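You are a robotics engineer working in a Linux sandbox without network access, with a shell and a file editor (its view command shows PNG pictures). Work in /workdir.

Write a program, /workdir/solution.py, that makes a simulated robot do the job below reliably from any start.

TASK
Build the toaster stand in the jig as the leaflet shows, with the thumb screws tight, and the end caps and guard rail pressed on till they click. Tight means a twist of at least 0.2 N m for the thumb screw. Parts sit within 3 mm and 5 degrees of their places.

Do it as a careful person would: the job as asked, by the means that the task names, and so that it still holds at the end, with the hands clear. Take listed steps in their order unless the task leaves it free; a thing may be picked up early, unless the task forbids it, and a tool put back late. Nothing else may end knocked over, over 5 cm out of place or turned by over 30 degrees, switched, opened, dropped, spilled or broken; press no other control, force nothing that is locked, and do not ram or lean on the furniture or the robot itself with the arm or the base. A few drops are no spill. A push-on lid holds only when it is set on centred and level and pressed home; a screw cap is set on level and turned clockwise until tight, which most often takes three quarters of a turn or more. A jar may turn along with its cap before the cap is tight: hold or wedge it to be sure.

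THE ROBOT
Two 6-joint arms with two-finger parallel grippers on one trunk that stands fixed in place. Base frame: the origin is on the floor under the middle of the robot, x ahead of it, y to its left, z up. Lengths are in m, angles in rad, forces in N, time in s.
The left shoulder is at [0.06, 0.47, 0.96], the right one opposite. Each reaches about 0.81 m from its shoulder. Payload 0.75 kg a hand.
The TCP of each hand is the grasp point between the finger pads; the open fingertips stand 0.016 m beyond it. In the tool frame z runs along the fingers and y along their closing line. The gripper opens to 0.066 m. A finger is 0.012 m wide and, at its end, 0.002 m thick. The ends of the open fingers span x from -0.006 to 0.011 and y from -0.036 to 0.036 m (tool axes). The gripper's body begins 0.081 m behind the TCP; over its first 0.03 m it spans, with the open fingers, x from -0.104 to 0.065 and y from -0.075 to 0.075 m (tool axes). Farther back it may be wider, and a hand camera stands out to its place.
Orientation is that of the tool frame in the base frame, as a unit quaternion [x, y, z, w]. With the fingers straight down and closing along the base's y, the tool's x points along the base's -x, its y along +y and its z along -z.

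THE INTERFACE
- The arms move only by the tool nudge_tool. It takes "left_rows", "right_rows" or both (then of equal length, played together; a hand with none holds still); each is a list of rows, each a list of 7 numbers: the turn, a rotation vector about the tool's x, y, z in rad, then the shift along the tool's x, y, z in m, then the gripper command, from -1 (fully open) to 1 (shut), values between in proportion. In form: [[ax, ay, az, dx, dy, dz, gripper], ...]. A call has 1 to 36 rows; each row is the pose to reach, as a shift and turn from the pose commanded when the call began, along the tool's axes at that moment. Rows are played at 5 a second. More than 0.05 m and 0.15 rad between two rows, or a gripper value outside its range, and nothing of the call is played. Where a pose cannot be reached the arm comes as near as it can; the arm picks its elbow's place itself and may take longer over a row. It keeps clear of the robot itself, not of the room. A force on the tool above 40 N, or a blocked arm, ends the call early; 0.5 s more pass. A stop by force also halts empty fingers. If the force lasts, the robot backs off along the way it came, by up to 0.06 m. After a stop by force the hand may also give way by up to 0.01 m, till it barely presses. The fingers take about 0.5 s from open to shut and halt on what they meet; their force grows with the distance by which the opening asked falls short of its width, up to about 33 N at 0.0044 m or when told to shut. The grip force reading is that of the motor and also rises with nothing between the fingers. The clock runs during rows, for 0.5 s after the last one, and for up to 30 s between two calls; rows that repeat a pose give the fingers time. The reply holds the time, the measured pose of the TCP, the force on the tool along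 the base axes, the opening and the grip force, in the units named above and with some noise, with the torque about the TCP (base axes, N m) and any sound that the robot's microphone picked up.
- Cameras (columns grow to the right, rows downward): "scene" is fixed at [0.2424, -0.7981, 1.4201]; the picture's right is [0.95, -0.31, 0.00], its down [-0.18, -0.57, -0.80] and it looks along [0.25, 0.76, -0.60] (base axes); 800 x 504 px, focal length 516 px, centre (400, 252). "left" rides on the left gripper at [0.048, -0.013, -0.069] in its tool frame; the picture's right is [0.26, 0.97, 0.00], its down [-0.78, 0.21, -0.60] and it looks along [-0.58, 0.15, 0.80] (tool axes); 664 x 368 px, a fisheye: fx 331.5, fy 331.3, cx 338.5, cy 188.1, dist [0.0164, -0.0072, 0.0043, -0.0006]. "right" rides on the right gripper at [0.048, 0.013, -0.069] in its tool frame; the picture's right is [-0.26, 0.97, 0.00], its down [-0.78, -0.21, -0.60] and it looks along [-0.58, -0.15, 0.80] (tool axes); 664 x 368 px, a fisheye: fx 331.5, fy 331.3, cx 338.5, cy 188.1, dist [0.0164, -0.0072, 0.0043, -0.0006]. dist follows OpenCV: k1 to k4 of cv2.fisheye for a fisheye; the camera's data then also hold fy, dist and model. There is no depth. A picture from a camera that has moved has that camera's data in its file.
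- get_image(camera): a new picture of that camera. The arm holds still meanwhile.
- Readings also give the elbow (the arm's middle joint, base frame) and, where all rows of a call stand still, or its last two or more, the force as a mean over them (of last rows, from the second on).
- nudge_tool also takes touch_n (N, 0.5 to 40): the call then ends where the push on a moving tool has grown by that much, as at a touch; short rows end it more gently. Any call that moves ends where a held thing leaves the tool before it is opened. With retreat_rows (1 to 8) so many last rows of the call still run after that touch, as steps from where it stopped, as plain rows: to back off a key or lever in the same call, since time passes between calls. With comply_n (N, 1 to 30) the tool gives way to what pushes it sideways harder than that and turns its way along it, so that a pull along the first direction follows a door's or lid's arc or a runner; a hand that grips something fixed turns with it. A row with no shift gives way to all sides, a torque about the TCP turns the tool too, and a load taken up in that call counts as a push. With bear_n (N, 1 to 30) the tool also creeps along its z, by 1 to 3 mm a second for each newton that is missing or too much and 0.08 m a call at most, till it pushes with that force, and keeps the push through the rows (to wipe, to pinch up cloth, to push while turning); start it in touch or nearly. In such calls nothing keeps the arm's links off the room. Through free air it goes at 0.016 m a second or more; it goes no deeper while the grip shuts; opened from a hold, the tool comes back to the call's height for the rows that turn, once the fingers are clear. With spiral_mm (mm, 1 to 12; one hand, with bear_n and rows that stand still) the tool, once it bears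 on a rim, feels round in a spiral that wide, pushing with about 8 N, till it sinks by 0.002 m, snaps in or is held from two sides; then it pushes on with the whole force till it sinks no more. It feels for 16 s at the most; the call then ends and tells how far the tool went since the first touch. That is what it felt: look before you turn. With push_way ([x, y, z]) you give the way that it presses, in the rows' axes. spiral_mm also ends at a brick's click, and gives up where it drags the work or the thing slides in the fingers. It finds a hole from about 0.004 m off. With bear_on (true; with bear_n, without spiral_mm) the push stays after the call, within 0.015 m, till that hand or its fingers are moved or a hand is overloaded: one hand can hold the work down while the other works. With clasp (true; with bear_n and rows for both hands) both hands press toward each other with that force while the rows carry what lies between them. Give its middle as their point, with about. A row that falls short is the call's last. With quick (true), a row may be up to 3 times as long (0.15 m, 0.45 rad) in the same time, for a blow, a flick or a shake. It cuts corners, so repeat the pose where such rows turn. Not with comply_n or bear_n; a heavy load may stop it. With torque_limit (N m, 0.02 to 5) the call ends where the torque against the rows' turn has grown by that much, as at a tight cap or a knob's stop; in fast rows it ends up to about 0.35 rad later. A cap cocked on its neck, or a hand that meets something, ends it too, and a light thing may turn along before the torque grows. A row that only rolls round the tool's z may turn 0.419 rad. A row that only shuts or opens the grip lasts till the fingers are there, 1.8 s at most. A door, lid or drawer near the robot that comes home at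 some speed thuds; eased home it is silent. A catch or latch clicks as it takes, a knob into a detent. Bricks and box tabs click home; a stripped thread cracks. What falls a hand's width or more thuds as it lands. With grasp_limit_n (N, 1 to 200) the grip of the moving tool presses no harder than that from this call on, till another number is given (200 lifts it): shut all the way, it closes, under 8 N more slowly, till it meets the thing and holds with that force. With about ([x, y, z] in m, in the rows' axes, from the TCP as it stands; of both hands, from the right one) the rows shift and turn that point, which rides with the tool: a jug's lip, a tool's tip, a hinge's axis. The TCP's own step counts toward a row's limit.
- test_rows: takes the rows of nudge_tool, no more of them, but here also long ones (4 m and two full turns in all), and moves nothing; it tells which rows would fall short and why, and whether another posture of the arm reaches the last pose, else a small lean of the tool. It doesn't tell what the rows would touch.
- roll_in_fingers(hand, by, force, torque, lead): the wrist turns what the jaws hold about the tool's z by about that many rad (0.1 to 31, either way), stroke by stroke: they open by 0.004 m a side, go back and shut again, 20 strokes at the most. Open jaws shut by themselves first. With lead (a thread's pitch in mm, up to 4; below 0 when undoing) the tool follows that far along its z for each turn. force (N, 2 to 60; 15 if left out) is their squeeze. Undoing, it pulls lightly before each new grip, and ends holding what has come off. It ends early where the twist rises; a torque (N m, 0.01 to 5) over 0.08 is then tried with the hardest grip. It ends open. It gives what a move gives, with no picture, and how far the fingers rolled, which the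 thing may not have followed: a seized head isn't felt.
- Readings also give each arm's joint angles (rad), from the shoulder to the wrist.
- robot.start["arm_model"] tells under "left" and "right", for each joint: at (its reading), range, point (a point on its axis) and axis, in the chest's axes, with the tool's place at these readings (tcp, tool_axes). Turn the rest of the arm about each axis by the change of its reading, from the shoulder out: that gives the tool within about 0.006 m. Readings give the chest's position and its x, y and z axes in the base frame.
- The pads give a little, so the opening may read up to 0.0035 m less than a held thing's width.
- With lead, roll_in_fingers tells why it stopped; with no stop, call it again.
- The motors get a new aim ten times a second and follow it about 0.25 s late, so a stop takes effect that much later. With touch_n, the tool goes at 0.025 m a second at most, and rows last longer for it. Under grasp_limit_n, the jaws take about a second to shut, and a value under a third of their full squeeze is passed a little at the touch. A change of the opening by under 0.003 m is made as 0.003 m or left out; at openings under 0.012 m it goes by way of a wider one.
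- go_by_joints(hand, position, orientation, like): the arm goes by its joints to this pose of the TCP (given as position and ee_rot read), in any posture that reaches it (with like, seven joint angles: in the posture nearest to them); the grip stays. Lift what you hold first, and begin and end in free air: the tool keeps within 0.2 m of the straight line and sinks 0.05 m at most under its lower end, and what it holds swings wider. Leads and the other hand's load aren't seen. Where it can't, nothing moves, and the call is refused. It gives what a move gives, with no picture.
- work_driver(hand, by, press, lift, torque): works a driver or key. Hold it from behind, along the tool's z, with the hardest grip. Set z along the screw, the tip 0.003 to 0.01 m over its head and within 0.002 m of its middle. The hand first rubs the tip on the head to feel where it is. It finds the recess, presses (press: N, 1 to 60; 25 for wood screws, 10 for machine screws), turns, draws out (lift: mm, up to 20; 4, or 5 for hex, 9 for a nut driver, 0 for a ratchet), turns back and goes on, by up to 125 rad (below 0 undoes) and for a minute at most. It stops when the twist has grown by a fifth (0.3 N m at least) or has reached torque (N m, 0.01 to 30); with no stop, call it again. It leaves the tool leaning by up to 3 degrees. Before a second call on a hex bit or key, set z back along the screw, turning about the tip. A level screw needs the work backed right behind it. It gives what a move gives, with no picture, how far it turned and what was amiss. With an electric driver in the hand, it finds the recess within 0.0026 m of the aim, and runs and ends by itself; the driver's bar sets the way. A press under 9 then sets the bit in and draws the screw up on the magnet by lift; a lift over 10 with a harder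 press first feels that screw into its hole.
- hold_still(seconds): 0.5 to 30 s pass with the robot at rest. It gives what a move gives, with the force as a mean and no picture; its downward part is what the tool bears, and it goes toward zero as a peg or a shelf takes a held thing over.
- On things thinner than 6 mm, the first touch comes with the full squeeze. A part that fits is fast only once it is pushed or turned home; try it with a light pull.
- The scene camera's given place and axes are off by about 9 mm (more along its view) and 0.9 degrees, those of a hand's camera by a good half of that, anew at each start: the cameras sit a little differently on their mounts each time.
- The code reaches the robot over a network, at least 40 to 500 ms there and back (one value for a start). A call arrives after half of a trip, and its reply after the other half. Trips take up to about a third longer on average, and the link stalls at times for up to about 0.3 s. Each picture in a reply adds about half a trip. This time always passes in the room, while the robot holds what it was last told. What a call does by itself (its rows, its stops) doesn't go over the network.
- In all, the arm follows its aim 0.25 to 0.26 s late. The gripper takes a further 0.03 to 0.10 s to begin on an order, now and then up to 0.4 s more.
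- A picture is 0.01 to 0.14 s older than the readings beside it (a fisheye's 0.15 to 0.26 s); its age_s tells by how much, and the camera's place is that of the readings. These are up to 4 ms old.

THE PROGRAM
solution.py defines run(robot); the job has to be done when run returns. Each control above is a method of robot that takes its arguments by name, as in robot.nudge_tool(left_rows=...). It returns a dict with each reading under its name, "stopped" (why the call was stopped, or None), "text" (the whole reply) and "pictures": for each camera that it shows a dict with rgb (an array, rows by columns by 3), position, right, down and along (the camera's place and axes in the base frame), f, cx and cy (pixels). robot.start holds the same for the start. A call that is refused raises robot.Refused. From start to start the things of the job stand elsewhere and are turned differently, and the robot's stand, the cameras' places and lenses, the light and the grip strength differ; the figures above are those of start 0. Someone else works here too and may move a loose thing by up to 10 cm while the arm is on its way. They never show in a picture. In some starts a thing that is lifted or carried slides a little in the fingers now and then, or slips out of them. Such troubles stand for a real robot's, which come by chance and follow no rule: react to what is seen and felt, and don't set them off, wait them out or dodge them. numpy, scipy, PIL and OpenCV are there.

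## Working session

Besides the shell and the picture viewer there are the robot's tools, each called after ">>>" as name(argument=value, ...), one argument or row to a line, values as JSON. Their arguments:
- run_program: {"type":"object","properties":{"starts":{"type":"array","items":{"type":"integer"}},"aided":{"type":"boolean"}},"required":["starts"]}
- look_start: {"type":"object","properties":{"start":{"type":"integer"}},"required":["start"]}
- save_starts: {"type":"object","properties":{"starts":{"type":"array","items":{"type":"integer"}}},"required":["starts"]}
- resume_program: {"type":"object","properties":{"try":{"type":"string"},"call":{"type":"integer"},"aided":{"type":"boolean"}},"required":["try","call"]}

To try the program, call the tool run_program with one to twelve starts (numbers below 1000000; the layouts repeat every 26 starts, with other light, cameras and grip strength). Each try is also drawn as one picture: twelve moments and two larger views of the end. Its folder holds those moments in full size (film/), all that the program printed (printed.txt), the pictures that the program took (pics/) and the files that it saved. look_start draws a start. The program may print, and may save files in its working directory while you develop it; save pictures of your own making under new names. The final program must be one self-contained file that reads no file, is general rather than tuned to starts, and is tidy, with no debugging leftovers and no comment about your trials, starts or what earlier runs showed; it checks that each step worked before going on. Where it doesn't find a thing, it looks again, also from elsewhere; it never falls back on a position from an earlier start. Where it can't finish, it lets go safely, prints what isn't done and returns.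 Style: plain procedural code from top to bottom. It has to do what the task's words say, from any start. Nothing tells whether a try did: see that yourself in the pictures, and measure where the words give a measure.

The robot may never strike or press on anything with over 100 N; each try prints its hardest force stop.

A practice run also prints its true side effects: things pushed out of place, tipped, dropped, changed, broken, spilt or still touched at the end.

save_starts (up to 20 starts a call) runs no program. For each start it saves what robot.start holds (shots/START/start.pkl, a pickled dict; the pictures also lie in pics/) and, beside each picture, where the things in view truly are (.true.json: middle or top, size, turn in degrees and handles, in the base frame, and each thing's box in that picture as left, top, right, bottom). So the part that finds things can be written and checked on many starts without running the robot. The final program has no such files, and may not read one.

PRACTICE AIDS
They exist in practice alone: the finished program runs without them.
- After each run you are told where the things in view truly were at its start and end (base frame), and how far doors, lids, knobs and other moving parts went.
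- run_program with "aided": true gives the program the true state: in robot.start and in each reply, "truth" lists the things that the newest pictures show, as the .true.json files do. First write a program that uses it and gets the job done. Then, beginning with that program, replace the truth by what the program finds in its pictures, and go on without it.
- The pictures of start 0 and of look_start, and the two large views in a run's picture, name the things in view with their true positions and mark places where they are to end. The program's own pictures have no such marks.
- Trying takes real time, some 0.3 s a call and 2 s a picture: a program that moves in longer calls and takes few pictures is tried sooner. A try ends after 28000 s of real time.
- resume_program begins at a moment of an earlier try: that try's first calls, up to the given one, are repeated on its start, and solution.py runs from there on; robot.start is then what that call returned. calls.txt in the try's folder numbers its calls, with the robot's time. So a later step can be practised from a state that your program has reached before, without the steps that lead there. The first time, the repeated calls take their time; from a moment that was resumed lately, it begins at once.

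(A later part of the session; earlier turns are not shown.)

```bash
    near, far = (0.1, 0.22) if thing.kind in SMALL else (0.2, 0.38)
    eyes = [view.pose[:3, 3] for view in before]
    if arm.held or not (go_to_see(arm, points, near, far, eyes, 10 * DEG) or go_to_see(arm, points, far, 2 * far, eyes, 10 * DEG)):
        return []
    return [look_at(arm.name, but=thing)]


def take_views(thing, views):
    for view in views:
        measure_things(view, [thing])
        trace("view", view.camera, view.fits[thing.name], snap(view))  #D
    take_reading(world.reading)


def doubt_between(thing, other, points):
    """How unsure the places of some of a thing's points are, sideways, as seen from another body."""
    T, rates = place(thing), rates_between(thing, other)
    sideways = [(step_at(T[:3, 3], point) @ rates)[3:5] for point in carry(T, points)]
    return max(np.sqrt(np.linalg.eigvalsh(J @ world.spread @ J.T)[-1]) for J in sideways)


def unsettle_stand():
    for thing in landmarks():
        if thing.done or thing.kind == "jig":
            unsettle(thing, 0.1, 0.4)


def slip_of(thing, turn_deg, shift_mm):
    """The spread of a held thing that may have turned about the closing line and slid between the pads."""
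    tool = place(thing.parent)
    M = step_at(carry(tool, PADS), place(thing)[:3, 3]) @ both(tool[:3, :3])
    pried = 2.5 if thing.kind == "shelf" else 1
    return M @ size_of(turn_deg * np.array([0.4 * pried, 1, 0.4]), shift_mm * np.array([1, 0.3, 1])) @ M.T


def see_held(arm, views=None):
    """Find how the held thing sits in the fingers; if it seems to have shifted, the other hand looks too."""
    thing, views = arm.held, views or [look_at(arm.name)]
    swings = (0, 20, -20, 45, -45, 75, -75) if thing.mass < 0.08 else (0, 8, -8)
    for attempt in range(4):
        T, slack = place(thing), 2.5 if thing.kind in SMALL else 1.5
        best = near = fit_near(thing, views, T, slip_of(thing, slack, 1.5))
        if near.fit < 0.72 and near.count >= 12:
            starts = [turned(T, angle * DEG * arm.pose[:3, 1], carry(arm.pose, PADS)) for angle in swings[:3 + 4 * attempt]]
            far = max((fit_near(thing, views, start, slip_of(thing, 4 * slack, 4)) for start in starts), key=lambda each: each.merit)
            best = far if far.fit > near.fit + 0.1 and far.merit > near.merit else near
            trace("held far", far.fit, far.count, step_between(T, far.pose) * np.repeat([1 / DEG, 1 / MM], 3))  #D
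        trace("held", near.fit, near.count, in_hand_text(arm))  #D
        if best is near and (near.fit > 0.58 or near.count < 12) or best.fit > 0.62 and len(views) > 1:
            if best is not near:
                thing.pose = inverse(arm.pose) @ best.pose
            loosen(thing, slip_of(thing, slack, 1.5))
            return take_views(thing, views)
        for view in views[-1:]: snap(view)  #D
        if attempt < 3:
            views = views + watch(other_arm(arm), thing, carry(arm.pose, PADS), views)
    if thing.kind in SMALL:
        set_aside(arm)
    raise Trouble("it has shifted in the fingers")


# ---------------------------------------------------------------- taking and leaving

def go_to(arm, T):
    """Travel to a pose; if the other arm is in the way, it makes room."""
    q, other = readings_for(arm, T), other_arm(arm)
    if leeway(q) < -0.08:
        raise Trouble("it is out of reach")
    if not other.held and ball_gap(arm_balls(arm, true_links(arm, q), 0.05), arm_balls(other, true_links(other), 0.05)) < FAR:
        park(other)
    if not travel(arm, q, ((0.025, 400), (0.013, 1200))):
        if not other.held:
            park(other)
        if not travel(arm, q, ((0.013, 1200), (0.008, 2400))):
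            raise Trouble("there is no way there")


def approach(arm, target, back, tolerance):
    """Bring the pads to a pose, or to some way before it, along the fingers."""
    return bring(arm, backed(target, back), [PADS], target[:3, 2], tolerance, 3)


def close_on(thing, grip):
    """Go for a thing and shut the fingers on it."""
    arm, opening = grip.arm, grip.width + 2 * grip.margin
    arm.grip = grip_for(opening)
    go_to(arm, backed(place(thing) @ grip.tool, BACK_OFF))
    if in_hand(thing):
        loosen(thing, slip_of(thing, 1.5, 1.5))
    else:
        unsettle(thing, 1.5 if thing.kind in SMALL else 0.4, 1.5)
    for back, tolerance in ((0.02, 1.5 * MM), (0, 1.2 * MM)):
        view = look_at(arm.name, thing)
        trace("before", thing.name, view.fits[thing.name], snap(view))  #D
        if belies(view, thing):
            trouble = "it is not where it was"
            break
        if not approach(arm, place(thing) @ grip.tool, back, tolerance):
            trouble = "the fingers have met something"
            break
    else:
        set_grip(arm, 1.0)
        arm.width, arm.grip_cost, trouble = grip.width, grip.cost, "the fingers have missed it"
        trace("shut", arm.opening / MM, "of", grip.width / MM)  #D
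        if max(grip.width - 4.5 * MM, 0.3 * grip.width) < arm.opening < grip.width + 1.6 * MM:
            return
        set_grip(arm, grip_for(max(opening, arm.opening + 0.006)))
    glide(arm, backed(place(thing) @ grip.tool, BACK_OFF))
    if not in_hand(thing):
        forget(thing)
    raise Trouble(trouble)


def note_held(arm, thing, grip):
    """The fingers have drawn the thing between them."""
    attach(thing, arm)
    arm.held, arm.borne, wanted = thing, 1.0, inverse(grip.tool)
    loosen(thing, slip_of(thing, 1.5, 1))
    step = step_at(thing.pose[:3, 3], PADS) @ step_between(thing.pose, wanted)
    rates = np.zeros((3, len(world.spread)))
    rates[:, thing.slot] = step_at(thing.pose[:3, 3], PADS)[[0, 2, 4]]
    world.spread[thing.slot, thing.slot] += np.diag([step[0], 0, step[2], 0, step[4], 0]) ** 2
    learn(rates, step[[0, 2, 4]], np.diag([1.5 * DEG, 1.5 * DEG, 0.5 * MM]) ** 2)
    thing.G0 = (arm, thing.pose.copy())  #D


def let_go(arm, opening, parent=None, spread=None):
    """Open the fingers and back off along them."""
    thing = arm.held
    if thing:
        attach(thing, parent)
        loosen(thing, size_of(1.5, 1.5) if spread is None else spread, middle_of(thing.form, place(thing)))
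    arm.held = None
    set_grip(arm, grip_for(opening))
    glide(arm, backed(arm.pose, BACK_OFF))


def wiggle(arm, start, target, radius, twist=0.0):
    """Go from one pose to another in a widening and narrowing spiral."""
    step, shares = step_between(start, target), np.linspace(0, 1, 24)
    sizes, angles = np.sin((0.25 + 0.75 * shares) * np.pi), 23 * shares * np.pi / 4
    poses = [moved(start, share * step + size * np.array([0, 0, twist * np.sin(0.6 * a), radius * np.cos(a), radius * np.sin(a), 0]))
             for share, size, a in zip(shares, sizes, angles)]
    follow(arm, readings_for(arm, poses), free=False)


def way_out(thing):
    """The first shift that lifts a thing most freely from among the others."""
    ways = [Z] + [unit((np.cos(a), np.sin(a), rise)) for rise in (2, 0.8) for a in np.arange(8) * np.pi / 4]
    arm, placed = in_hand(thing), obstacles([thing])
    balls = np.vstack([placed_balls(place(thing), thing.form.balls), placed_balls(arm.pose, hand_balls(arm, arm.opening))])
    before = room_gap(balls[:, None], placed)
    steps = np.linspace(0.15, 1, 7) * PICK_LIFTS[thing.kind]
    rubbing = [np.maximum(np.minimum(before, 2 * MM) - room_gap((balls + np.append(way, 0) * steps[:, None, None])[:, :, None], placed),
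                          0).max(1).sum() + 0.01 * (1 - way[2]) for way in ways]
    return ways[int(np.argmin(rubbing))] * PICK_LIFTS[thing.kind]


def comes_along(arm, tray, height):
    """Whether a tray has risen with the part that is being drawn out of it."""
    unsettle(tray, 0.4, 1.5)
    views, T = [look_at(arm.name)], place(tray)
    M = step_at(middle_of(arm.held.form, place(arm.held)), T[:3, 3])
    lying = fit_near(tray, views, T, slack_of(tray, T, 1))
    risen = lying if lying.fit > 0.72 else fit_near(tray, views, raised(T, 0.8 * height), M @ size_of(250 * height, 300 * height) @ M.T)
    trace("tray", lying.fit, lying.count, risen.fit, snap(views[0]))  #D
    return risen.fit > max(lying.fit + 0.1, 0.6)


def draw_out(arm, bearer):
    """Lift the held part out of its hole; if it binds there, set it back and shake it loose."""
    thing, start, tray = arm.held, arm.pose, bearer if "tray" in bearer.kind else None
    for radius in np.array([2.5 * (thing.kind == "rail" or not tray), 2.5, 3.5, 4.5]) * MM:
        last = start
        for height in (0.011, 0.024):
            if radius:
                wiggle(arm, last, raised(start, height), radius, 1.5 * DEG)
            else:
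                glide(arm, raised(start, height), speed=0.2)
            last = raised(start, height)
            if tray and comes_along(arm, tray, height):
                break
        else:
            return glide(arm, raised(start, PICK_LIFTS[thing.kind]), speed=0.25)
        glide(arm, start, speed=0.15, free=False)
    let_go(arm, arm.width + 2 * MARGINS[-1], tray)
    raise Trouble("it sticks in its tray")


def tip_up(arm):
    """Raise the shelf by its pocket till it all but hangs from the fingers, then lift it."""
    shelf, hold = arm.held, inverse(arm.held.pose)
    for slide in SLIDES:
        T = drawn_near(place(shelf), slide)
        if readings_for(arm, raised(tipped(T), 0.04) @ hold)[2] > least_bend(shelf.mass) + 0.15:
            break
    trace("slide", slide * 1000)  #D
    arm.borne = 0.0
    if slide:
        glide(arm, raised(T, -MM) @ hold, speed=0.2, free=False)
    arm.borne = 0.5
    path = [raised(tipped(T, share), -2 * MM) @ hold for share in np.linspace(0.05, 1, 20)]
    follow(arm, paced(arm, [arm.q, *readings_for(arm, path)], 0.4), free=False)
    arm.borne = 1.0
    glide(arm, raised(tipped(T), 0.04) @ hold, speed=0.25)


def pick_up(thing, grip):
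    arm, bearer = grip.arm, thing.parent
    close_on(thing, grip)
    thing.home = place(thing)
    note_held(arm, thing, grip)
    in_hole = thing.kind in ("rail", "screw", "hook") and any(apart_from(thing.home, T) < 4 * MM for T in usual_places(thing.kind))
    if thing.kind == "shelf":
        tip_up(arm)
    elif bearer and (in_hole or "tray" not in bearer.kind):
        draw_out(arm, bearer)
    else:
        glide(arm, shifted(arm.pose, way_out(thing) if thing.kind in SMALL else PICK_LIFTS[thing.kind] * Z), speed=0.25)
    trace("lifted", arm.opening / MM)  #D
    for other in world.things:
        if not other.done and other is not thing and norm(middle_of(other.form, place(other)) - thing.home[:3, 3]) < 0.2:
            unsettle(other, 0.3, 1.2 if other is bearer else 0.5)
    see_held(arm)


def carry_to(arm, T):
    go_to(arm, T @ inverse(arm.held.pose))


def pass_over(thing, plan):
    """Pass a thing from one hand to the other in the air."""
    giver, taker = plan.first.arm, plan.last.arm
    carry_to(giver, plan.to.pose)
    views = [look_at(giver.name)]
    if thing.kind == "shelf":
        views += watch(taker, thing, carry(place(thing), [plan.last.tool[:3, 3], thing.form.centre]), [])
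    see_held(giver, views)
    grip = Record(**{**vars(plan.last), "margin": MARGINS[thing.kind in SMALL]})
    close_on(thing, grip)
    giver.held = None
    set_grip(giver, grip_for(giver.width + 2 * grip.margin))
    note_held(taker, thing, grip)
    glide(giver, backed(giver.pose, BACK_OFF))
    park(giver)
    see_held(taker)


def put_down(arm, T, margin):
    """Leave the held thing at rest in a pose."""
    thing = arm.held
    carry_to(arm, raised(T, 0.03))
    see_held(arm)
    bring(arm, raised(T, 0.008) @ inverse(thing.pose), thing.pose[None, :3, 3], -Z, 2 * MM, 2)
    glide(arm, raised(T, -0.001) @ inverse(thing.pose), free=False)
    let_go(arm, arm.width + 2 * margin, spread=size_of(6, 3))
    thing.lodged = False
    view = look_at(arm.name, thing)
    trace("put down", view.fits[thing.name], snap(view))  #D
    if not shows(view, thing):
        forget(thing)
        raise Trouble("it has rolled away")


def set_aside(arm):
    """Be rid of the held thing: a small one is let go just over the shelf, another goes back to where it was."""
    thing, spots = arm.held, free_spots(arm.held)
    if not spots:
        target = tipped(thing.home) if thing.kind == "shelf" else thing.home
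        carry_to(arm, raised(target, PICK_LIFTS[thing.kind]))
        ways = [tipped(thing.home, share) for share in np.linspace(1, 0, 7)] if thing.kind == "shelf" else [target]
        glide(arm, *(T @ inverse(thing.pose) for T in ways), speed=0.2, free=False)
    else:
        tools = np.tile(np.eye(4), (1500, 1, 1))
        tools[:, :3, :3] = Rotation.random(len(tools), rng=RANDOM).as_matrix()
        points = np.vstack([carry(thing.pose, thing.form.corners), PADS + 0.016 * Z])
        tools[:, :3, 3] = np.array(spots)[RANDOM.integers(len(spots), size=len(tools))] - tools[:, :3, :3] @ PADS * (1, 1, 0)
        tools[:, 2, 3] += 0.003 - (tools[:, 2, :3] @ points.T).min(1)
        costs = reach_cost(arm, 0, tools, raised(tools, 0.03), backed(tools, BACK_OFF))
        costs += 60 * (tools @ thing.pose)[:, 2] @ np.append(thing.form.centre, 1)
        costs += 9 * (room_gap(hand_at(arm, tools, np.full(len(tools), arm.opening + 0.016)), obstacles([thing])) < 4 * MM)
        go_to(arm, raised(tools[costs.argmin()], 0.03))
        glide(arm, tools[costs.argmin()], speed=0.2, free=False)
    let_go(arm, arm.opening + 0.016)
    forget(thing)


# ---------------------------------------------------------------- fitting a part into its seat

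def tips_of(kind):
    return np.multiply(TIPS[kind], MM)


def gauge(arm, seat):
    """Look, also with the other hand, until it is sure enough how the held part stands to its seat."""
    thing, other, tips = arm.held, other_arm(arm), tips_of(seat.kind)
    points = np.vstack([carry(place(thing), tips), carry(raised(goal_of(seat), DEPTHS[thing.kind]), tips)])
    views = [look_at(arm.name)]
    views += watch(other, thing, points, views)
    see_held(arm, views)
    for _ in range(2):
        trace("doubt", doubt_between(thing, seat.base, tips) / MM)  #D
        if doubt_between(thing, seat.base, tips) > (0.8 if thing.kind in SMALL else 0.6) * MM:
            more = watch(other, thing, points, views)
            take_views(thing, more)
            views += more


def height_over(thing, goal):
    tips = tips_of(thing.kind)
    return carry(inverse(goal) @ place(thing), tips)[:, 2].mean() - tips[:, 2].mean()


def sink(arm, seat, turns):
    """Lower the held part into its seat; False if it stays on top."""
    thing, depth = arm.held, DEPTHS[seat.kind]
    goal = goal_of(seat, turns)
    tips = carry(thing.pose, tips_of(thing.kind))

    def tool_at(height):
        return raised(goal, height) @ inverse(thing.pose)

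    bring(arm, tool_at(depth + 0.004), tips, -Z, 0.9 * MM, 5)
    height, lowest = depth + 0.004, seat.rest - 3 * MM
    while height > lowest:
        lower = max(height - (0.01 if height > depth else 0.008), lowest)
        glide(arm, tool_at(lower), start=tool_at(height), speed=0.15, free=False)
        height = lower
        trace("sink", height / MM, "is", height_over(thing, goal) / MM, off_target(arm, tool_at(height), tips, -Z)[0] / MM, arm.opening / MM)  #D
        for radius in (2.5 * MM, 4.5 * MM, None):
            if height_over(thing, goal) < max(height, seat.rest) + 3.5 * MM:
                break
            if radius is None:
                return False
            wiggle(arm, tool_at(height), tool_at(height), radius, 0.3 * radius / max(np.ptp(tips, axis=0).max() / 2, 0.02))
            trace("wiggled", height_over(thing, goal) / MM)  #D
    return True


def misfit(seat, T):
    """How far a part at this pose is from its seat, where 1 is the most that may be."""
    steps = np.array([step_between(goal_of(seat, k), T) for k in range(TURNS.get(seat.kind, 1))])
    if not seat.fast:
        steps[:, 5] -= np.clip(steps[:, 5], 0, seat.rest)
    if seat.kind == "screw":
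        steps[:, 2] = 0
    leaning = np.linalg.norm(steps[:, :3], axis=1) / ((12 if seat.kind in SMALL else 4.5) * DEG)
    return np.maximum(leaning, np.linalg.norm(steps[:, 3:], axis=1) / (2.8 * MM)).min()


def whereabouts(thing, seat, turns, views):
    """Where the pictures show a part: in its seat, unless another pose fits them clearly better."""
    goal, depth = raised(goal_of(seat, turns), seat.rest * (not seat.fast)), DEPTHS[seat.kind]
    best = fit_near(thing, views, goal, slack_of(thing, goal, 0.8))
    best.astray = False
    if best.fit < 0.88:
        starts = (place(thing), raised(goal, depth / 3), raised(goal, 0.8 * depth))
        stray = max((fit_near(thing, views, T, slack_of(thing, T, 4)) for T in starts), key=lambda each: each.merit)
        stray.astray = misfit(seat, stray.pose) > 1
        trace("where", best.fit, best.count, "stray", stray.fit, stray.count, step_between(goal, stray.pose) * np.repeat([1 / DEG, 1 / MM], 3))  #D
        if stray.fit > max(best.fit + 0.06, 0.6) and stray.merit > best.merit:
            best = stray
    best.seated = best.fit > 0.58 and not best.astray
    return best


def set_in(arm, seat, turns):
    """Bring the held part over its seat and lower it in."""
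    thing, hover, clicks = arm.held, DEPTHS[seat.kind] + 0.012, world.clicks
    carry_to(arm, raised(goal_of(seat, turns), hover))
    mark_point("hover")  #D
    for _ in range(3):
        gauge(arm, seat)
        sunk = sink(arm, seat, turns)
        unsettle_stand()
        if world.clicks > clicks or sunk and not whereabouts(thing, seat, turns, [look_at(name) for name in HANDS]).astray:
            return
        glide(arm, raised(goal_of(seat, turns), hover) @ inverse(thing.pose), free=False)
    raise Trouble("it does not go in")


def seen_in(arm, thing, seat, turns):
    """Look whether a part that has been let go is in its seat, and from other sides if that is in doubt."""
    points = carry(goal_of(seat), np.vstack([tips_of(seat.kind), thing.form.centre]))
    views = [look_at(name, but=thing) for name in HANDS]
    for watcher in (arm, other_arm(arm), None):
        found = whereabouts(thing, seat, turns, views)
        if found.seated or not watcher:
            break
        views += watch(watcher, thing, points, views)
    if found.fit > 0.58:
        set_place(thing, found.pose, slack_of(thing, found.pose, 1), seat.base)
        take_views(thing, views)
    else:
        for view in views: snap(view)  #D
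        forget(thing)
    return found.seated
EOF
python - <<'EOF'
import sys;sys.path.insert(0,'/workdir')
from sub import *
cut('z_job','def floors(',None,'''def seek_round(kind, spot, count):
    """Look round a spot, on the shelf if that is there and on the table, for the missing things of a kind."""
    known, small, views, walls = len(things_of(kind)), kind in SMALL, [], world.walls
    reach, top, pitch = (0.15, 0.09, 0.0025) if small else (0.32, 0.24, 0.005)
    levels = [place(shelf)[2, 3] + 0.004 for shelf in things_of("shelf")
              if shelf.done and gap_to(np.array([[*spot[:2], place(shelf)[2, 3], 0]]), shelf.form, place(shelf))[0] < 0.01]
    for level in (*levels, TABLE):
        target = np.array([*spot[:2], level + 0.02])
        if not small:
            world.walls = walls + [(shape([box(0, 0, 220, 220, -20, 1000 * np.ptp(FORMS[kind].corners[:, 2]), "plain")]), pose(target))]
        for arm in sorted(world.arms.values(), key=lambda arm: norm(arm.shoulder - target)):
            if len(views) < count and not arm.held:
                if not other_arm(arm).held:
                    park(other_arm(arm))
                views += views_of(arm, target, count - len(views), *((0.15, 0.25) if small else (0.3, 0.45)), views, 30 * DEG)
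        world.walls = walls
        for view in views: snap(view)  #D
        if views:
            search_in([kind], views, target - (reach, reach, 0.018), target + (reach, reach, top), pitch)
        if len(things_of(kind)) > known:
            return True
        count += 3
    return False


def seek(kind):
    """Look for a missing thing, first where such things were lost or seemed to be, then all over the table."""
    J = place(things_of("jig")[0])
    hints = [middle_of(FORMS[kind], lost.pose) for lost in world.lost[::-1] if lost.kind == kind][:3]
    first = hints[0] if hints else carry(J, (-0.22, 0, 0))
    steps = itertools.product((-0.22, 0, 0.2), np.arange(-3, 4) * 0.16) if kind in SMALL else [(-0.05, y) for y in (-0.35, 0, 0.35)]
    spots = sorted((carry(J, (x, y, 0)) for x, y in steps), key=lambda spot: norm((spot - first)[:2]))
    return any(seek_round(kind, spot, 4 if k < 3 else 3) for k, spot in enumerate(hints + spots))


def mount(plan):
    """Set the held part into a seat and leave it there; it stays for good unless it is only lodged."""
    arm, seat, turns, clicks = plan.last.arm, plan.to.seat, plan.to.turns, world.clicks
    thing, for_good = arm.held, plan.way != "lodge"
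    set_in(arm, seat, turns)
    if for_good and seat.kind == "screw":
        start_thread(arm, seat)
    clicked = seat.kind in ("cap", "rail") and (world.clicks > clicks or press(arm, carry(arm.pose, PADS), (13, 20, 26, 32)))
    glide(arm, arm.pose, free=False)
    let_go(arm, arm.width + 2 * plan.last.margin, seat.base)
    seat.fast = clicked
    if clicked:
        set_place(thing, goal_of(seat, turns), slack_of(thing, goal_of(seat, turns), 0.7), seat.base)
    elif not seen_in(arm, thing, seat, turns):
        raise Trouble("it is not in its seat")
    thing.lodged = True
    if for_good:
        note_seated(thing, seat, turns)


def note_seated(thing, seat, turns):
    seat.thing, seat.turns, seat.fast, thing.done = thing, turns, seat.fast or seat.kind not in RESTING, True
    attach(thing, seat.base)


def next_move(seats, shunned):
    """The part that is easiest to get into one of these seats, and the plan for it; a tight plan only if need be."""
    things = [arm.held for arm in world.arms.values() if arm.held] or [each for each in things_of(seats[0].kind) if not each.done]
    for world.boldness in (0, 0, 1, 2, 2):
        plans = [(plan_for(each, seats, shunned), each) for each in things]
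        if any(plan for plan, _ in plans):
            return min([(plan, each) for plan, each in plans if plan], key=lambda pair: pair[0].cost)
    return None, None


def fit_one(seats):
    """Get one more part into one of these seats; False if that fails again and again."""
    kind, shunned, troubles, lost = seats[0].kind, [], 0, len(world.lost)
    for _ in range(40):
        mark_point(kind)  #D
        plan, holders = None, [arm for arm in world.arms.values() if arm.held]
        try:
            if len(world.lost) > lost and not holders:
                seek_round(kind, middle_of(FORMS[kind], world.lost[-1].pose), 4)
                lost = len(world.lost)
            for thing, goal in itertools.product(things_of(kind), ways_into(seats)):
                if not thing.done and not in_hand(thing) and misfit(goal.seat, place(thing)) < 1:
                    note_seated(thing, goal.seat, min(ways_into([goal.seat]), key=lambda way: norm(way.pose - place(thing))).turns)
                    return True
            plan, thing = next_move(seats, shunned)
            trace("PLAN", *((thing.name, plan_text(thing, plan), world.boldness) if plan else ["none"]))  #D
            if not plan and holders:
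                set_aside(holders[0])
                raise Trouble("it cannot be set in as it is held")
            if not plan:
                if not missing([kind]) or not seek(kind):
                    return False
                lost = len(world.lost)
            elif not holders:
                pick_up(thing, plan.first)
            elif plan.way == "hand over":
                pass_over(thing, plan)
            elif plan.way == "put down":
                put_down(plan.first.arm, plan.to.pose, plan.last.margin)
            else:
                mount(plan)
                if thing.done:
                    return True
        except Trouble as trouble:
            print(f"{seats[0].name if len(seats) == 1 else kind}: {trouble}")
            trace("TROUBLE", trouble)  #D
            troubles += 1
            if plan and not holders:
                shunned.append(plan.first)
            if troubles > 7:
                break
    return False


def fasten(seat):
    for _ in range(3):
        try:
            if not seat.fast:
                mark_point("fasten")  #D
                (tighten if seat.kind == "screw" else press_on_top)(seat)
        except Trouble as trouble:
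            print(f"{seat.name}: {trouble}")
            trace("TROUBLE", trouble)  #D
    return seat.fast


def build():
    """Take the steps of the leaflet in their order, as far as they succeed."""
    for kind in DEPTHS:
        if not any(seat.kind == kind for seat in world.seats):
            world.seats += seats_for(kind)
        seats = [seat for seat in world.seats if seat.kind == kind]
        for _ in seats:
            free = [seat for seat in seats if not seat.thing]
            if free and not fit_one(free if kind == "hook" else free[:1]):
                return False
            if not all(fasten(seat) for seat in seats if seat.thing):
                return False
    return True


def inspect():
    """Look the finished stand over; a seat whose part is not in it counts as free again."""
    shelf, views = mounted("shelf")[0], []
    for arm in world.arms.values():
        views += views_of(arm, carry(place(shelf), (POCKET_X * MM, -0.05 * arm.sign, 0)), 1, 0.2, 0.3, lowest=20 * DEG)
        park(arm)
    for seat in world.seats:
        thing = seat.thing
        if any(belies(view, thing) for view in views) and not any(shows(view, thing) for view in views):
            arm = min(world.arms.values(), key=lambda arm: norm(arm.shoulder - place(thing)[:3, 3]))
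            if seat.kind == "hook" and not seen_in(arm, thing, seat, seat.turns):
                seat.thing, seat.fast, thing.done = None, False, False
    return all(seat.thing for seat in world.seats)


def stand_clear():
    for arm in world.arms.values():
        try:
            if arm.held:
                set_aside(arm)
            park(arm)
        except Trouble as trouble:
            print(f"{arm.name} hand: {trouble}")


def report():
    undone = [seat.name + (" (not fast)" if seat.thing else "") for seat in world.seats if not (seat.thing and seat.fast)]
    undone += [f"{kind} step" for kind in DEPTHS if not any(seat.kind == kind for seat in world.seats)]
    print("Not done: " + ", ".join(undone) if undone else "The toaster stand is built.")


def run(robot):
    set_up(robot)
    try:
        survey()
        for _ in range(3):
            if not build() or inspect():
                break
    except Trouble as trouble:
        print(trouble)
    stand_clear()
    report()
''')
sub('i_find','''            doubtful += not usual
''','''            doubtful += not usual
            if kind in SMALL and found.fit > 0.45 and found.hue > 0.45:
                world.lost.insert(0, Record(kind=kind, pose=found.pose))
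''')
sub('m_fasten','''    easy = (stroke_costs(arm, tools, arm.held) < 4)[1:] & (np.abs(np.diff(readings_for(arm, tools), axis=0)).max(1) < 0.4)
    count = np.cumprod(easy).sum()
''','''    q = readings_for(arm, tools)
    easy = (stroke_costs(arm, tools, arm.held) < 4) & (gap_between(arm, q) > 0.02)
    count = np.cumprod(easy[1:] & (np.abs(np.diff(q, axis=0)).max(1) < 0.4)).sum()
''')
sub('m_fasten','''    arm.grip = grip_for(KNOB + 2 * KNOB_MARGIN)
    go_to(arm, backed(poses()[0], BACK_OFF))
''','''    if gap_between(arm, readings_for(arm, poses())).min() < FAR:
        park(other_arm(arm))
    arm.grip = grip_for(KNOB + 2 * KNOB_MARGIN)
    go_to(arm, backed(poses()[0], BACK_OFF))
''')
sub('f_plan','def arm_gap(','''def gap_between(arm, q):
    """For one or many sets of joint angles, how near the arm comes to the other one."""
    other = other_arm(arm)
    return ball_gap(arm_balls(arm, true_links(arm, q), 0.05), arm_balls(other, true_links(other), 0.05))


def arm_gap(''')
sub('l_hands','ball_gap(arm_balls(arm, true_links(arm, q), 0.05), arm_balls(other, true_links(other), 0.05)) < FAR','gap_between(arm, q) < FAR')
s=open('/workdir/devx.py').read()
i=s.index('def plan_text');j=s.index('def _forms')
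s=s[:i]+'''def plan_text(th,p):
    return '%s %.2f %s -> %s %s'%(p.way,p.cost,grip_text(p.first,place(th)),grip_text(p.last,p.to.pose),getattr(getattr(p.to,'seat',None),'name',''))
'''+s[j:]
s=s[:s.index('_resume=resume')]+'''def dev_build(kinds):
    for kind in kinds:
        if not any(seat.kind == kind for seat in world.seats): world.seats += seats_for(kind)
        skip=[];seats=[s for s in world.seats if s.kind==kind]
        for _ in range(COUNTS[kind]+1):
            for s in seats:
                if s.thing and s.name not in skip:
                    trace('DONE',s.name,fasten(s));skip.append(s.name)
            free=[s for s in seats if not s.thing and s.name not in skip]
            if not free: break
            if not fit_one(free if kind=='hook' else free[:1]):
                trace('FAILED',free[0].name);print('FAILED',free[0].name);skip.append(free[0].name)
                for arm in world.arms.values():
                    if arm.held:
                        try: set_aside(arm)
                        except Trouble as t:
                            trace('set aside',t)
                            if arm.held: return
                if kind in('frame','shelf'): return
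                if kind=='hook': break
    return True
'''
open('/workdir/devx.py','w').write(s)
EOF
cd /workdir; python build.py; python -m pyflakes final.py 2>/dev/null | head
cat > t32.py <<'EOF'
# offline planner on surveyed worlds: python t32.py RUN.. [-v]   (caches the survey in v/w_RUN.pkl)
exec(open('/workdir/t31.py').read().split("if __name__")[0])
def trace(*a): pass
def surveyed(run):
    f=f'/workdir/v/w_{run}.pkl';fs=_forms();fs[('R',)]=None
    if not os.path.exists(f):
        jig,wide,close=load(run);find_large(jig,wide,wide)
        for v in close: measure_things(v,world.things)
        for _ in range(2): find_small(jig,close+wide[:10])
        world.walls=[(shape([box(300,0,140,260,0,330,'plain')]),jig.pose.copy())];world.reading={k:v for k,v in world.reading.items() if k!='pictures'};world.robot=None
        ids={id(v):k for k,v in _forms().items() if v is not None}
        class P(pickle.Pickler):
            def persistent_id(s,o): return ids.get(id(o))
        with open(f,'wb') as o: P(o).dump(vars(world))
    class U(pickle.Unpickler):
        def persistent_load(s,k): return fs[tuple(k)]
    vars(world).update(U(open(f,'rb')).load());world.seats=[]
def dry(kinds=DEPTHS):
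    line=''
    for kind in DEPTHS:
        seats=seats_for(kind);world.seats+=seats;line+=' '+kind[:2]+':'
        for _ in seats:
            free=[e for e in seats if not e.thing];todo=[t for t in things_of(kind) if not t.done];p=None
            if not todo: line+=' ?';continue
            if kind in kinds:
                t=time.time();p,th=next_move(free if kind=='hook' else free[:1],[])
                line+=' '+('%s%.1f'%(p.way[0],p.cost)+'!'*world.boldness if p else 'XXX')
                if V and p: print(kind,plan_text(th,p),'%.1fs'%(time.time()-t))
            if not p: th=todo[0]
            e=p.to.seat if p and p.way=='direct' else free[0];e.thing=th;th.done=True;set_place(th,goal_of(e),size_of(1,1))
    return line
if __name__=='__main__':
  for run in [a for a in sys.argv[1:] if a[0]!='-']:
    surveyed(run);t0=time.time();line=dry()
    print('L%d'%(int(run.split('start')[1])%26),(things_of('jig')[0].pose[:2,3]*1000).astype(int),line,'%.0fs'%(time.time()-t0),flush=True)
EOF
(python t32.py 033_start{78,79,80,81,82,83,84} > v/a.txt 2>&1 &  python t32.py 033_start{85,86} 032_start{61,62,64,66,69} > v/b.txt 2>&1; wait); cat v/a.txt v/b.txt
```

```text
Traceback (most recent call last):
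  File "/workdir/t32.py", line 2, in <module>
    exec(open('/workdir/t31.py').read().split("if __name__")[0])
    ~~~~^^^^^^^^^^^^^^^^^^^^^^^^^^^^^^^^^^^^^^^^^^^^^^^^^^^^^^^^
  File "<string>", line 1
    exec(open('/workdir/t30.py').read().split("
                                              ^
SyntaxError: unterminated string literal (detected at line 1)
Traceback (most recent call last):
  File "/workdir/t32.py", line 2, in <module>
    exec(open('/workdir/t31.py').read().split("if __name__")[0])
    ~~~~^^^^^^^^^^^^^^^^^^^^^^^^^^^^^^^^^^^^^^^^^^^^^^^^^^^^^^^^
  File "<string>", line 1
    exec(open('/workdir/t30.py').read().split("
                                              ^
SyntaxError: unterminated string literal (detected at line 1)
```

```bash
cd /workdir; sed -i 's/\.split("if __name__")\[0\]/.rsplit("if __na"+"me__",1)[0]/' t31.py t32.py
(python t32.py 033_start{78,79,80,81,82,83,84} > v/a.txt 2>&1 &  python t32.py 033_start{85,86} 032_start{61,62,64,66,69} > v/b.txt 2>&1; wait); cat v/a.txt v/b.txt
```

```text
Still running in the background as job /tmp/bash_jobs.1000/98407ea10f78 (pid 11838).
```

```bash
cd /workdir; cat /tmp/bash_jobs.1000/98407ea10f78/rc 2>/dev/null; cat v/a.txt v/b.txt; ps aux | grep t32 | head -3
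```

```text
0
L0 [601 -43]  fr: h4.4 d2.1 br: XXX h6.3 h5.8 sh: XXX sc: d0.9 d1.2 d0.6 XXX ca: d3.8 d5.7 d2.3 d5.0 ra: d1.8 ho: d2.8 d3.1 h8.4 h8.4 h9.7! 58s
L1 [552 -38]  fr: h4.3 d1.7 br: l4.7 l4.3 d1.8 sh: XXX sc: d0.7 d0.6 d2.3 d3.9!! ca: d3.2 p5.7 d2.5 d3.5 ra: d0.7 ho: d4.4 h8.1 h9.4! h9.8! h10.1! 69s
L2 [601 -87]  fr: d4.7 d1.6 br: l4.7 l4.5 d2.2 sh: XXX sc: d0.8 d1.7 l3.8 h6.8 ca: d3.6 p11.6 d2.4 d4.3 ra: h2.1 ho: h8.7 h8.2 h9.8 d4.3 h9.5 45s
L3 [ 568 -188]  fr: d2.8 d1.4 br: l3.8 d1.1 d0.7 sh: XXX sc: d0.7 d1.1 d0.6 d1.8 ca: d2.1 d6.8 d3.1 d3.7 ra: h1.8 ho: d2.5 d5.2 l7.4 l8.6 XXX 32s
L4 [604 -39]  fr: h4.4 d2.2 br: XXX h6.3 h5.3 sh: XXX sc: d1.1 d2.5 d2.9 XXX ca: d4.1 d7.0 d2.2 h5.7 ra: d1.8 ho: d2.9 d3.1 d3.2 d4.6 h9.2!! 51s
L5 [556 -40]  fr: d4.0 d1.7 br: l4.6 d3.1 d1.9 sh: XXX sc: d0.7 d0.8 d3.0 ? ca: d2.9 d5.3 d2.3 d2.8 ra: d0.8 ho: d2.7 h7.8 l8.5! ? ? 26s
L6 [ 555 -185]  fr: d2.7 d1.3 br: l2.7 d1.4 d1.6 sh: XXX sc: d0.7 h8.6 d3.3! d4.1!! ca: d2.8 d6.5 d2.5 d2.9 ra: h1.9 ho: d2.5 d2.5 d4.3 h10.4! h11.0! 61s
L7 [ 551 -193]  fr: d2.7 d1.3 br: d3.0 d1.3 XXX sh: XXX sc: d0.7 d0.9 d0.7 d0.6 ca: d2.7 p6.7 d2.3 h6.3 ra: h1.8 ho: d2.5 d2.5 d2.6 d4.3 XXX 35s
L8 [ 606 -137]  fr: d3.7 d1.4 br: l4.4 l4.1 d1.6 sh: XXX sc: d0.8 d2.7 d0.6 d5.4 ca: d2.5 XXX d2.3 d3.3 ra: h2.3 ho: d2.5 d2.8 d4.3 h11.5!! XXX 76s
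L9 [554 -42]  fr: d3.9 d1.6 br: l4.5 d2.5 d1.6 sh: XXX sc: d0.6 d0.7 d0.6 d0.5 ca: d2.7 d4.9 d2.2 d2.7 ra: d0.8 ho: d2.4 p8.9 h9.0 ? ? 21s
L10 [ 555 -241]  fr: d2.6 d1.2 br: d2.1 d1.2 d1.6 sh: XXX sc: d0.7 d6.0 h7.9! d3.1!! ca: d2.5 d2.6 d2.2 d2.4 ra: h1.8 ho: d2.4 d2.4 d4.7 p7.7 XXX 52s
L12 [ 653 -185]  fr: h5.8 d1.3 br: l4.8 l4.3 d1.8 sh: XXX sc: d1.3 d3.1 d0.6 d4.8 ca: d3.4 XXX d2.4 d3.4 ra: h2.0 ho: d2.7 l6.1! XXX ? ? 57s
L14 [ 555 -138]  fr: d2.9 d1.5 br: l4.0 d1.9 d1.3 sh: XXX sc: d0.6 d1.4 d1.4 d1.2 ca: d2.6 p8.8 d2.2 d3.3 ra: h2.1 ho: d2.4 d2.5 d2.5 d2.9 h10.1 25s
L17 [ 596 -190]  fr: d2.9 d1.3 br: l4.1 d2.1 d1.1 sh: XXX sc: d0.7 d1.4 d0.6 d2.0 ca: d2.7 d8.2 d2.3 d2.8 ra: h1.9 ho: d2.5 d4.9 h8.6 h8.9 l8.0!! 27s
agent    11968  0.0  0.0   4320  2648 ?        S    15:59   0:00 grep t32
```

```bash
cd /workdir; wc -l src/*.py; cat t32.py
```

```text
   254 src/a_base.py
   132 src/b_forms.py
   253 src/c_vision.py
   125 src/d_arms.py
   325 src/e_world.py
   217 src/f_plan.py
   154 src/g_move.py
   101 src/h_look.py
   290 src/i_find.py
   277 src/j_grasp.py
    79 src/k_seats.py
   415 src/l_hands.py
   172 src/m_fasten.py
   255 src/z_job.py
  3049 total
# offline planner on surveyed worlds: python t32.py RUN.. [-v]   (caches the survey in v/w_RUN.pkl)
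exec(open('/workdir/t31.py').read().rsplit("if __na"+"me__",1)[0])
def trace(*a): pass
def surveyed(run):
    f=f'/workdir/v/w_{run}.pkl';fs=_forms();fs[('R',)]=None
    if not os.path.exists(f):
        jig,wide,close=load(run);find_large(jig,wide,wide)
        for v in close: measure_things(v,world.things)
        for _ in range(2): find_small(jig,close+wide[:10])
        world.walls=[(shape([box(300,0,140,260,0,330,'plain')]),jig.pose.copy())];world.reading={k:v for k,v in world.reading.items() if k!='pictures'};world.robot=None
        ids={id(v):k for k,v in _forms().items() if v is not None}
        class P(pickle.Pickler):
            def persistent_id(s,o): return ids.get(id(o))
        with open(f,'wb') as o: P(o).dump(vars(world))
    class U(pickle.Unpickler):
        def persistent_load(s,k): return fs[tuple(k)]
    vars(world).update(U(open(f,'rb')).load());world.seats=[]
def dry(kinds=DEPTHS):
    line=''
    for kind in DEPTHS:
        seats=seats_for(kind);world.seats+=seats;line+=' '+kind[:2]+':'
        for _ in seats:
            free=[e for e in seats if not e.thing];todo=[t for t in things_of(kind) if not t.done];p=None
            if not todo: line+=' ?';continue
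            if kind in kinds:
                t=time.time();p,th=next_move(free if kind=='hook' else free[:1],[])
                line+=' '+('%s%.1f'%(p.way[0],p.cost)+'!'*world.boldness if p else 'XXX')
                if V and p: print(kind,plan_text(th,p),'%.1fs'%(time.time()-t))
            if not p: th=todo[0]
            e=p.to.seat if p and p.way=='direct' else free[0];e.thing=th;th.done=True;set_place(th,goal_of(e),size_of(1,1))
    return line
if __name__=='__main__':
  for run in [a for a in sys.argv[1:] if a[0]!='-']:
    surveyed(run);t0=time.time();line=dry()
    print('L%d'%(int(run.split('start')[1])%26),(things_of('jig')[0].pose[:2,3]*1000).astype(int),line,'%.0fs'%(time.time()-t0),flush=True)
```

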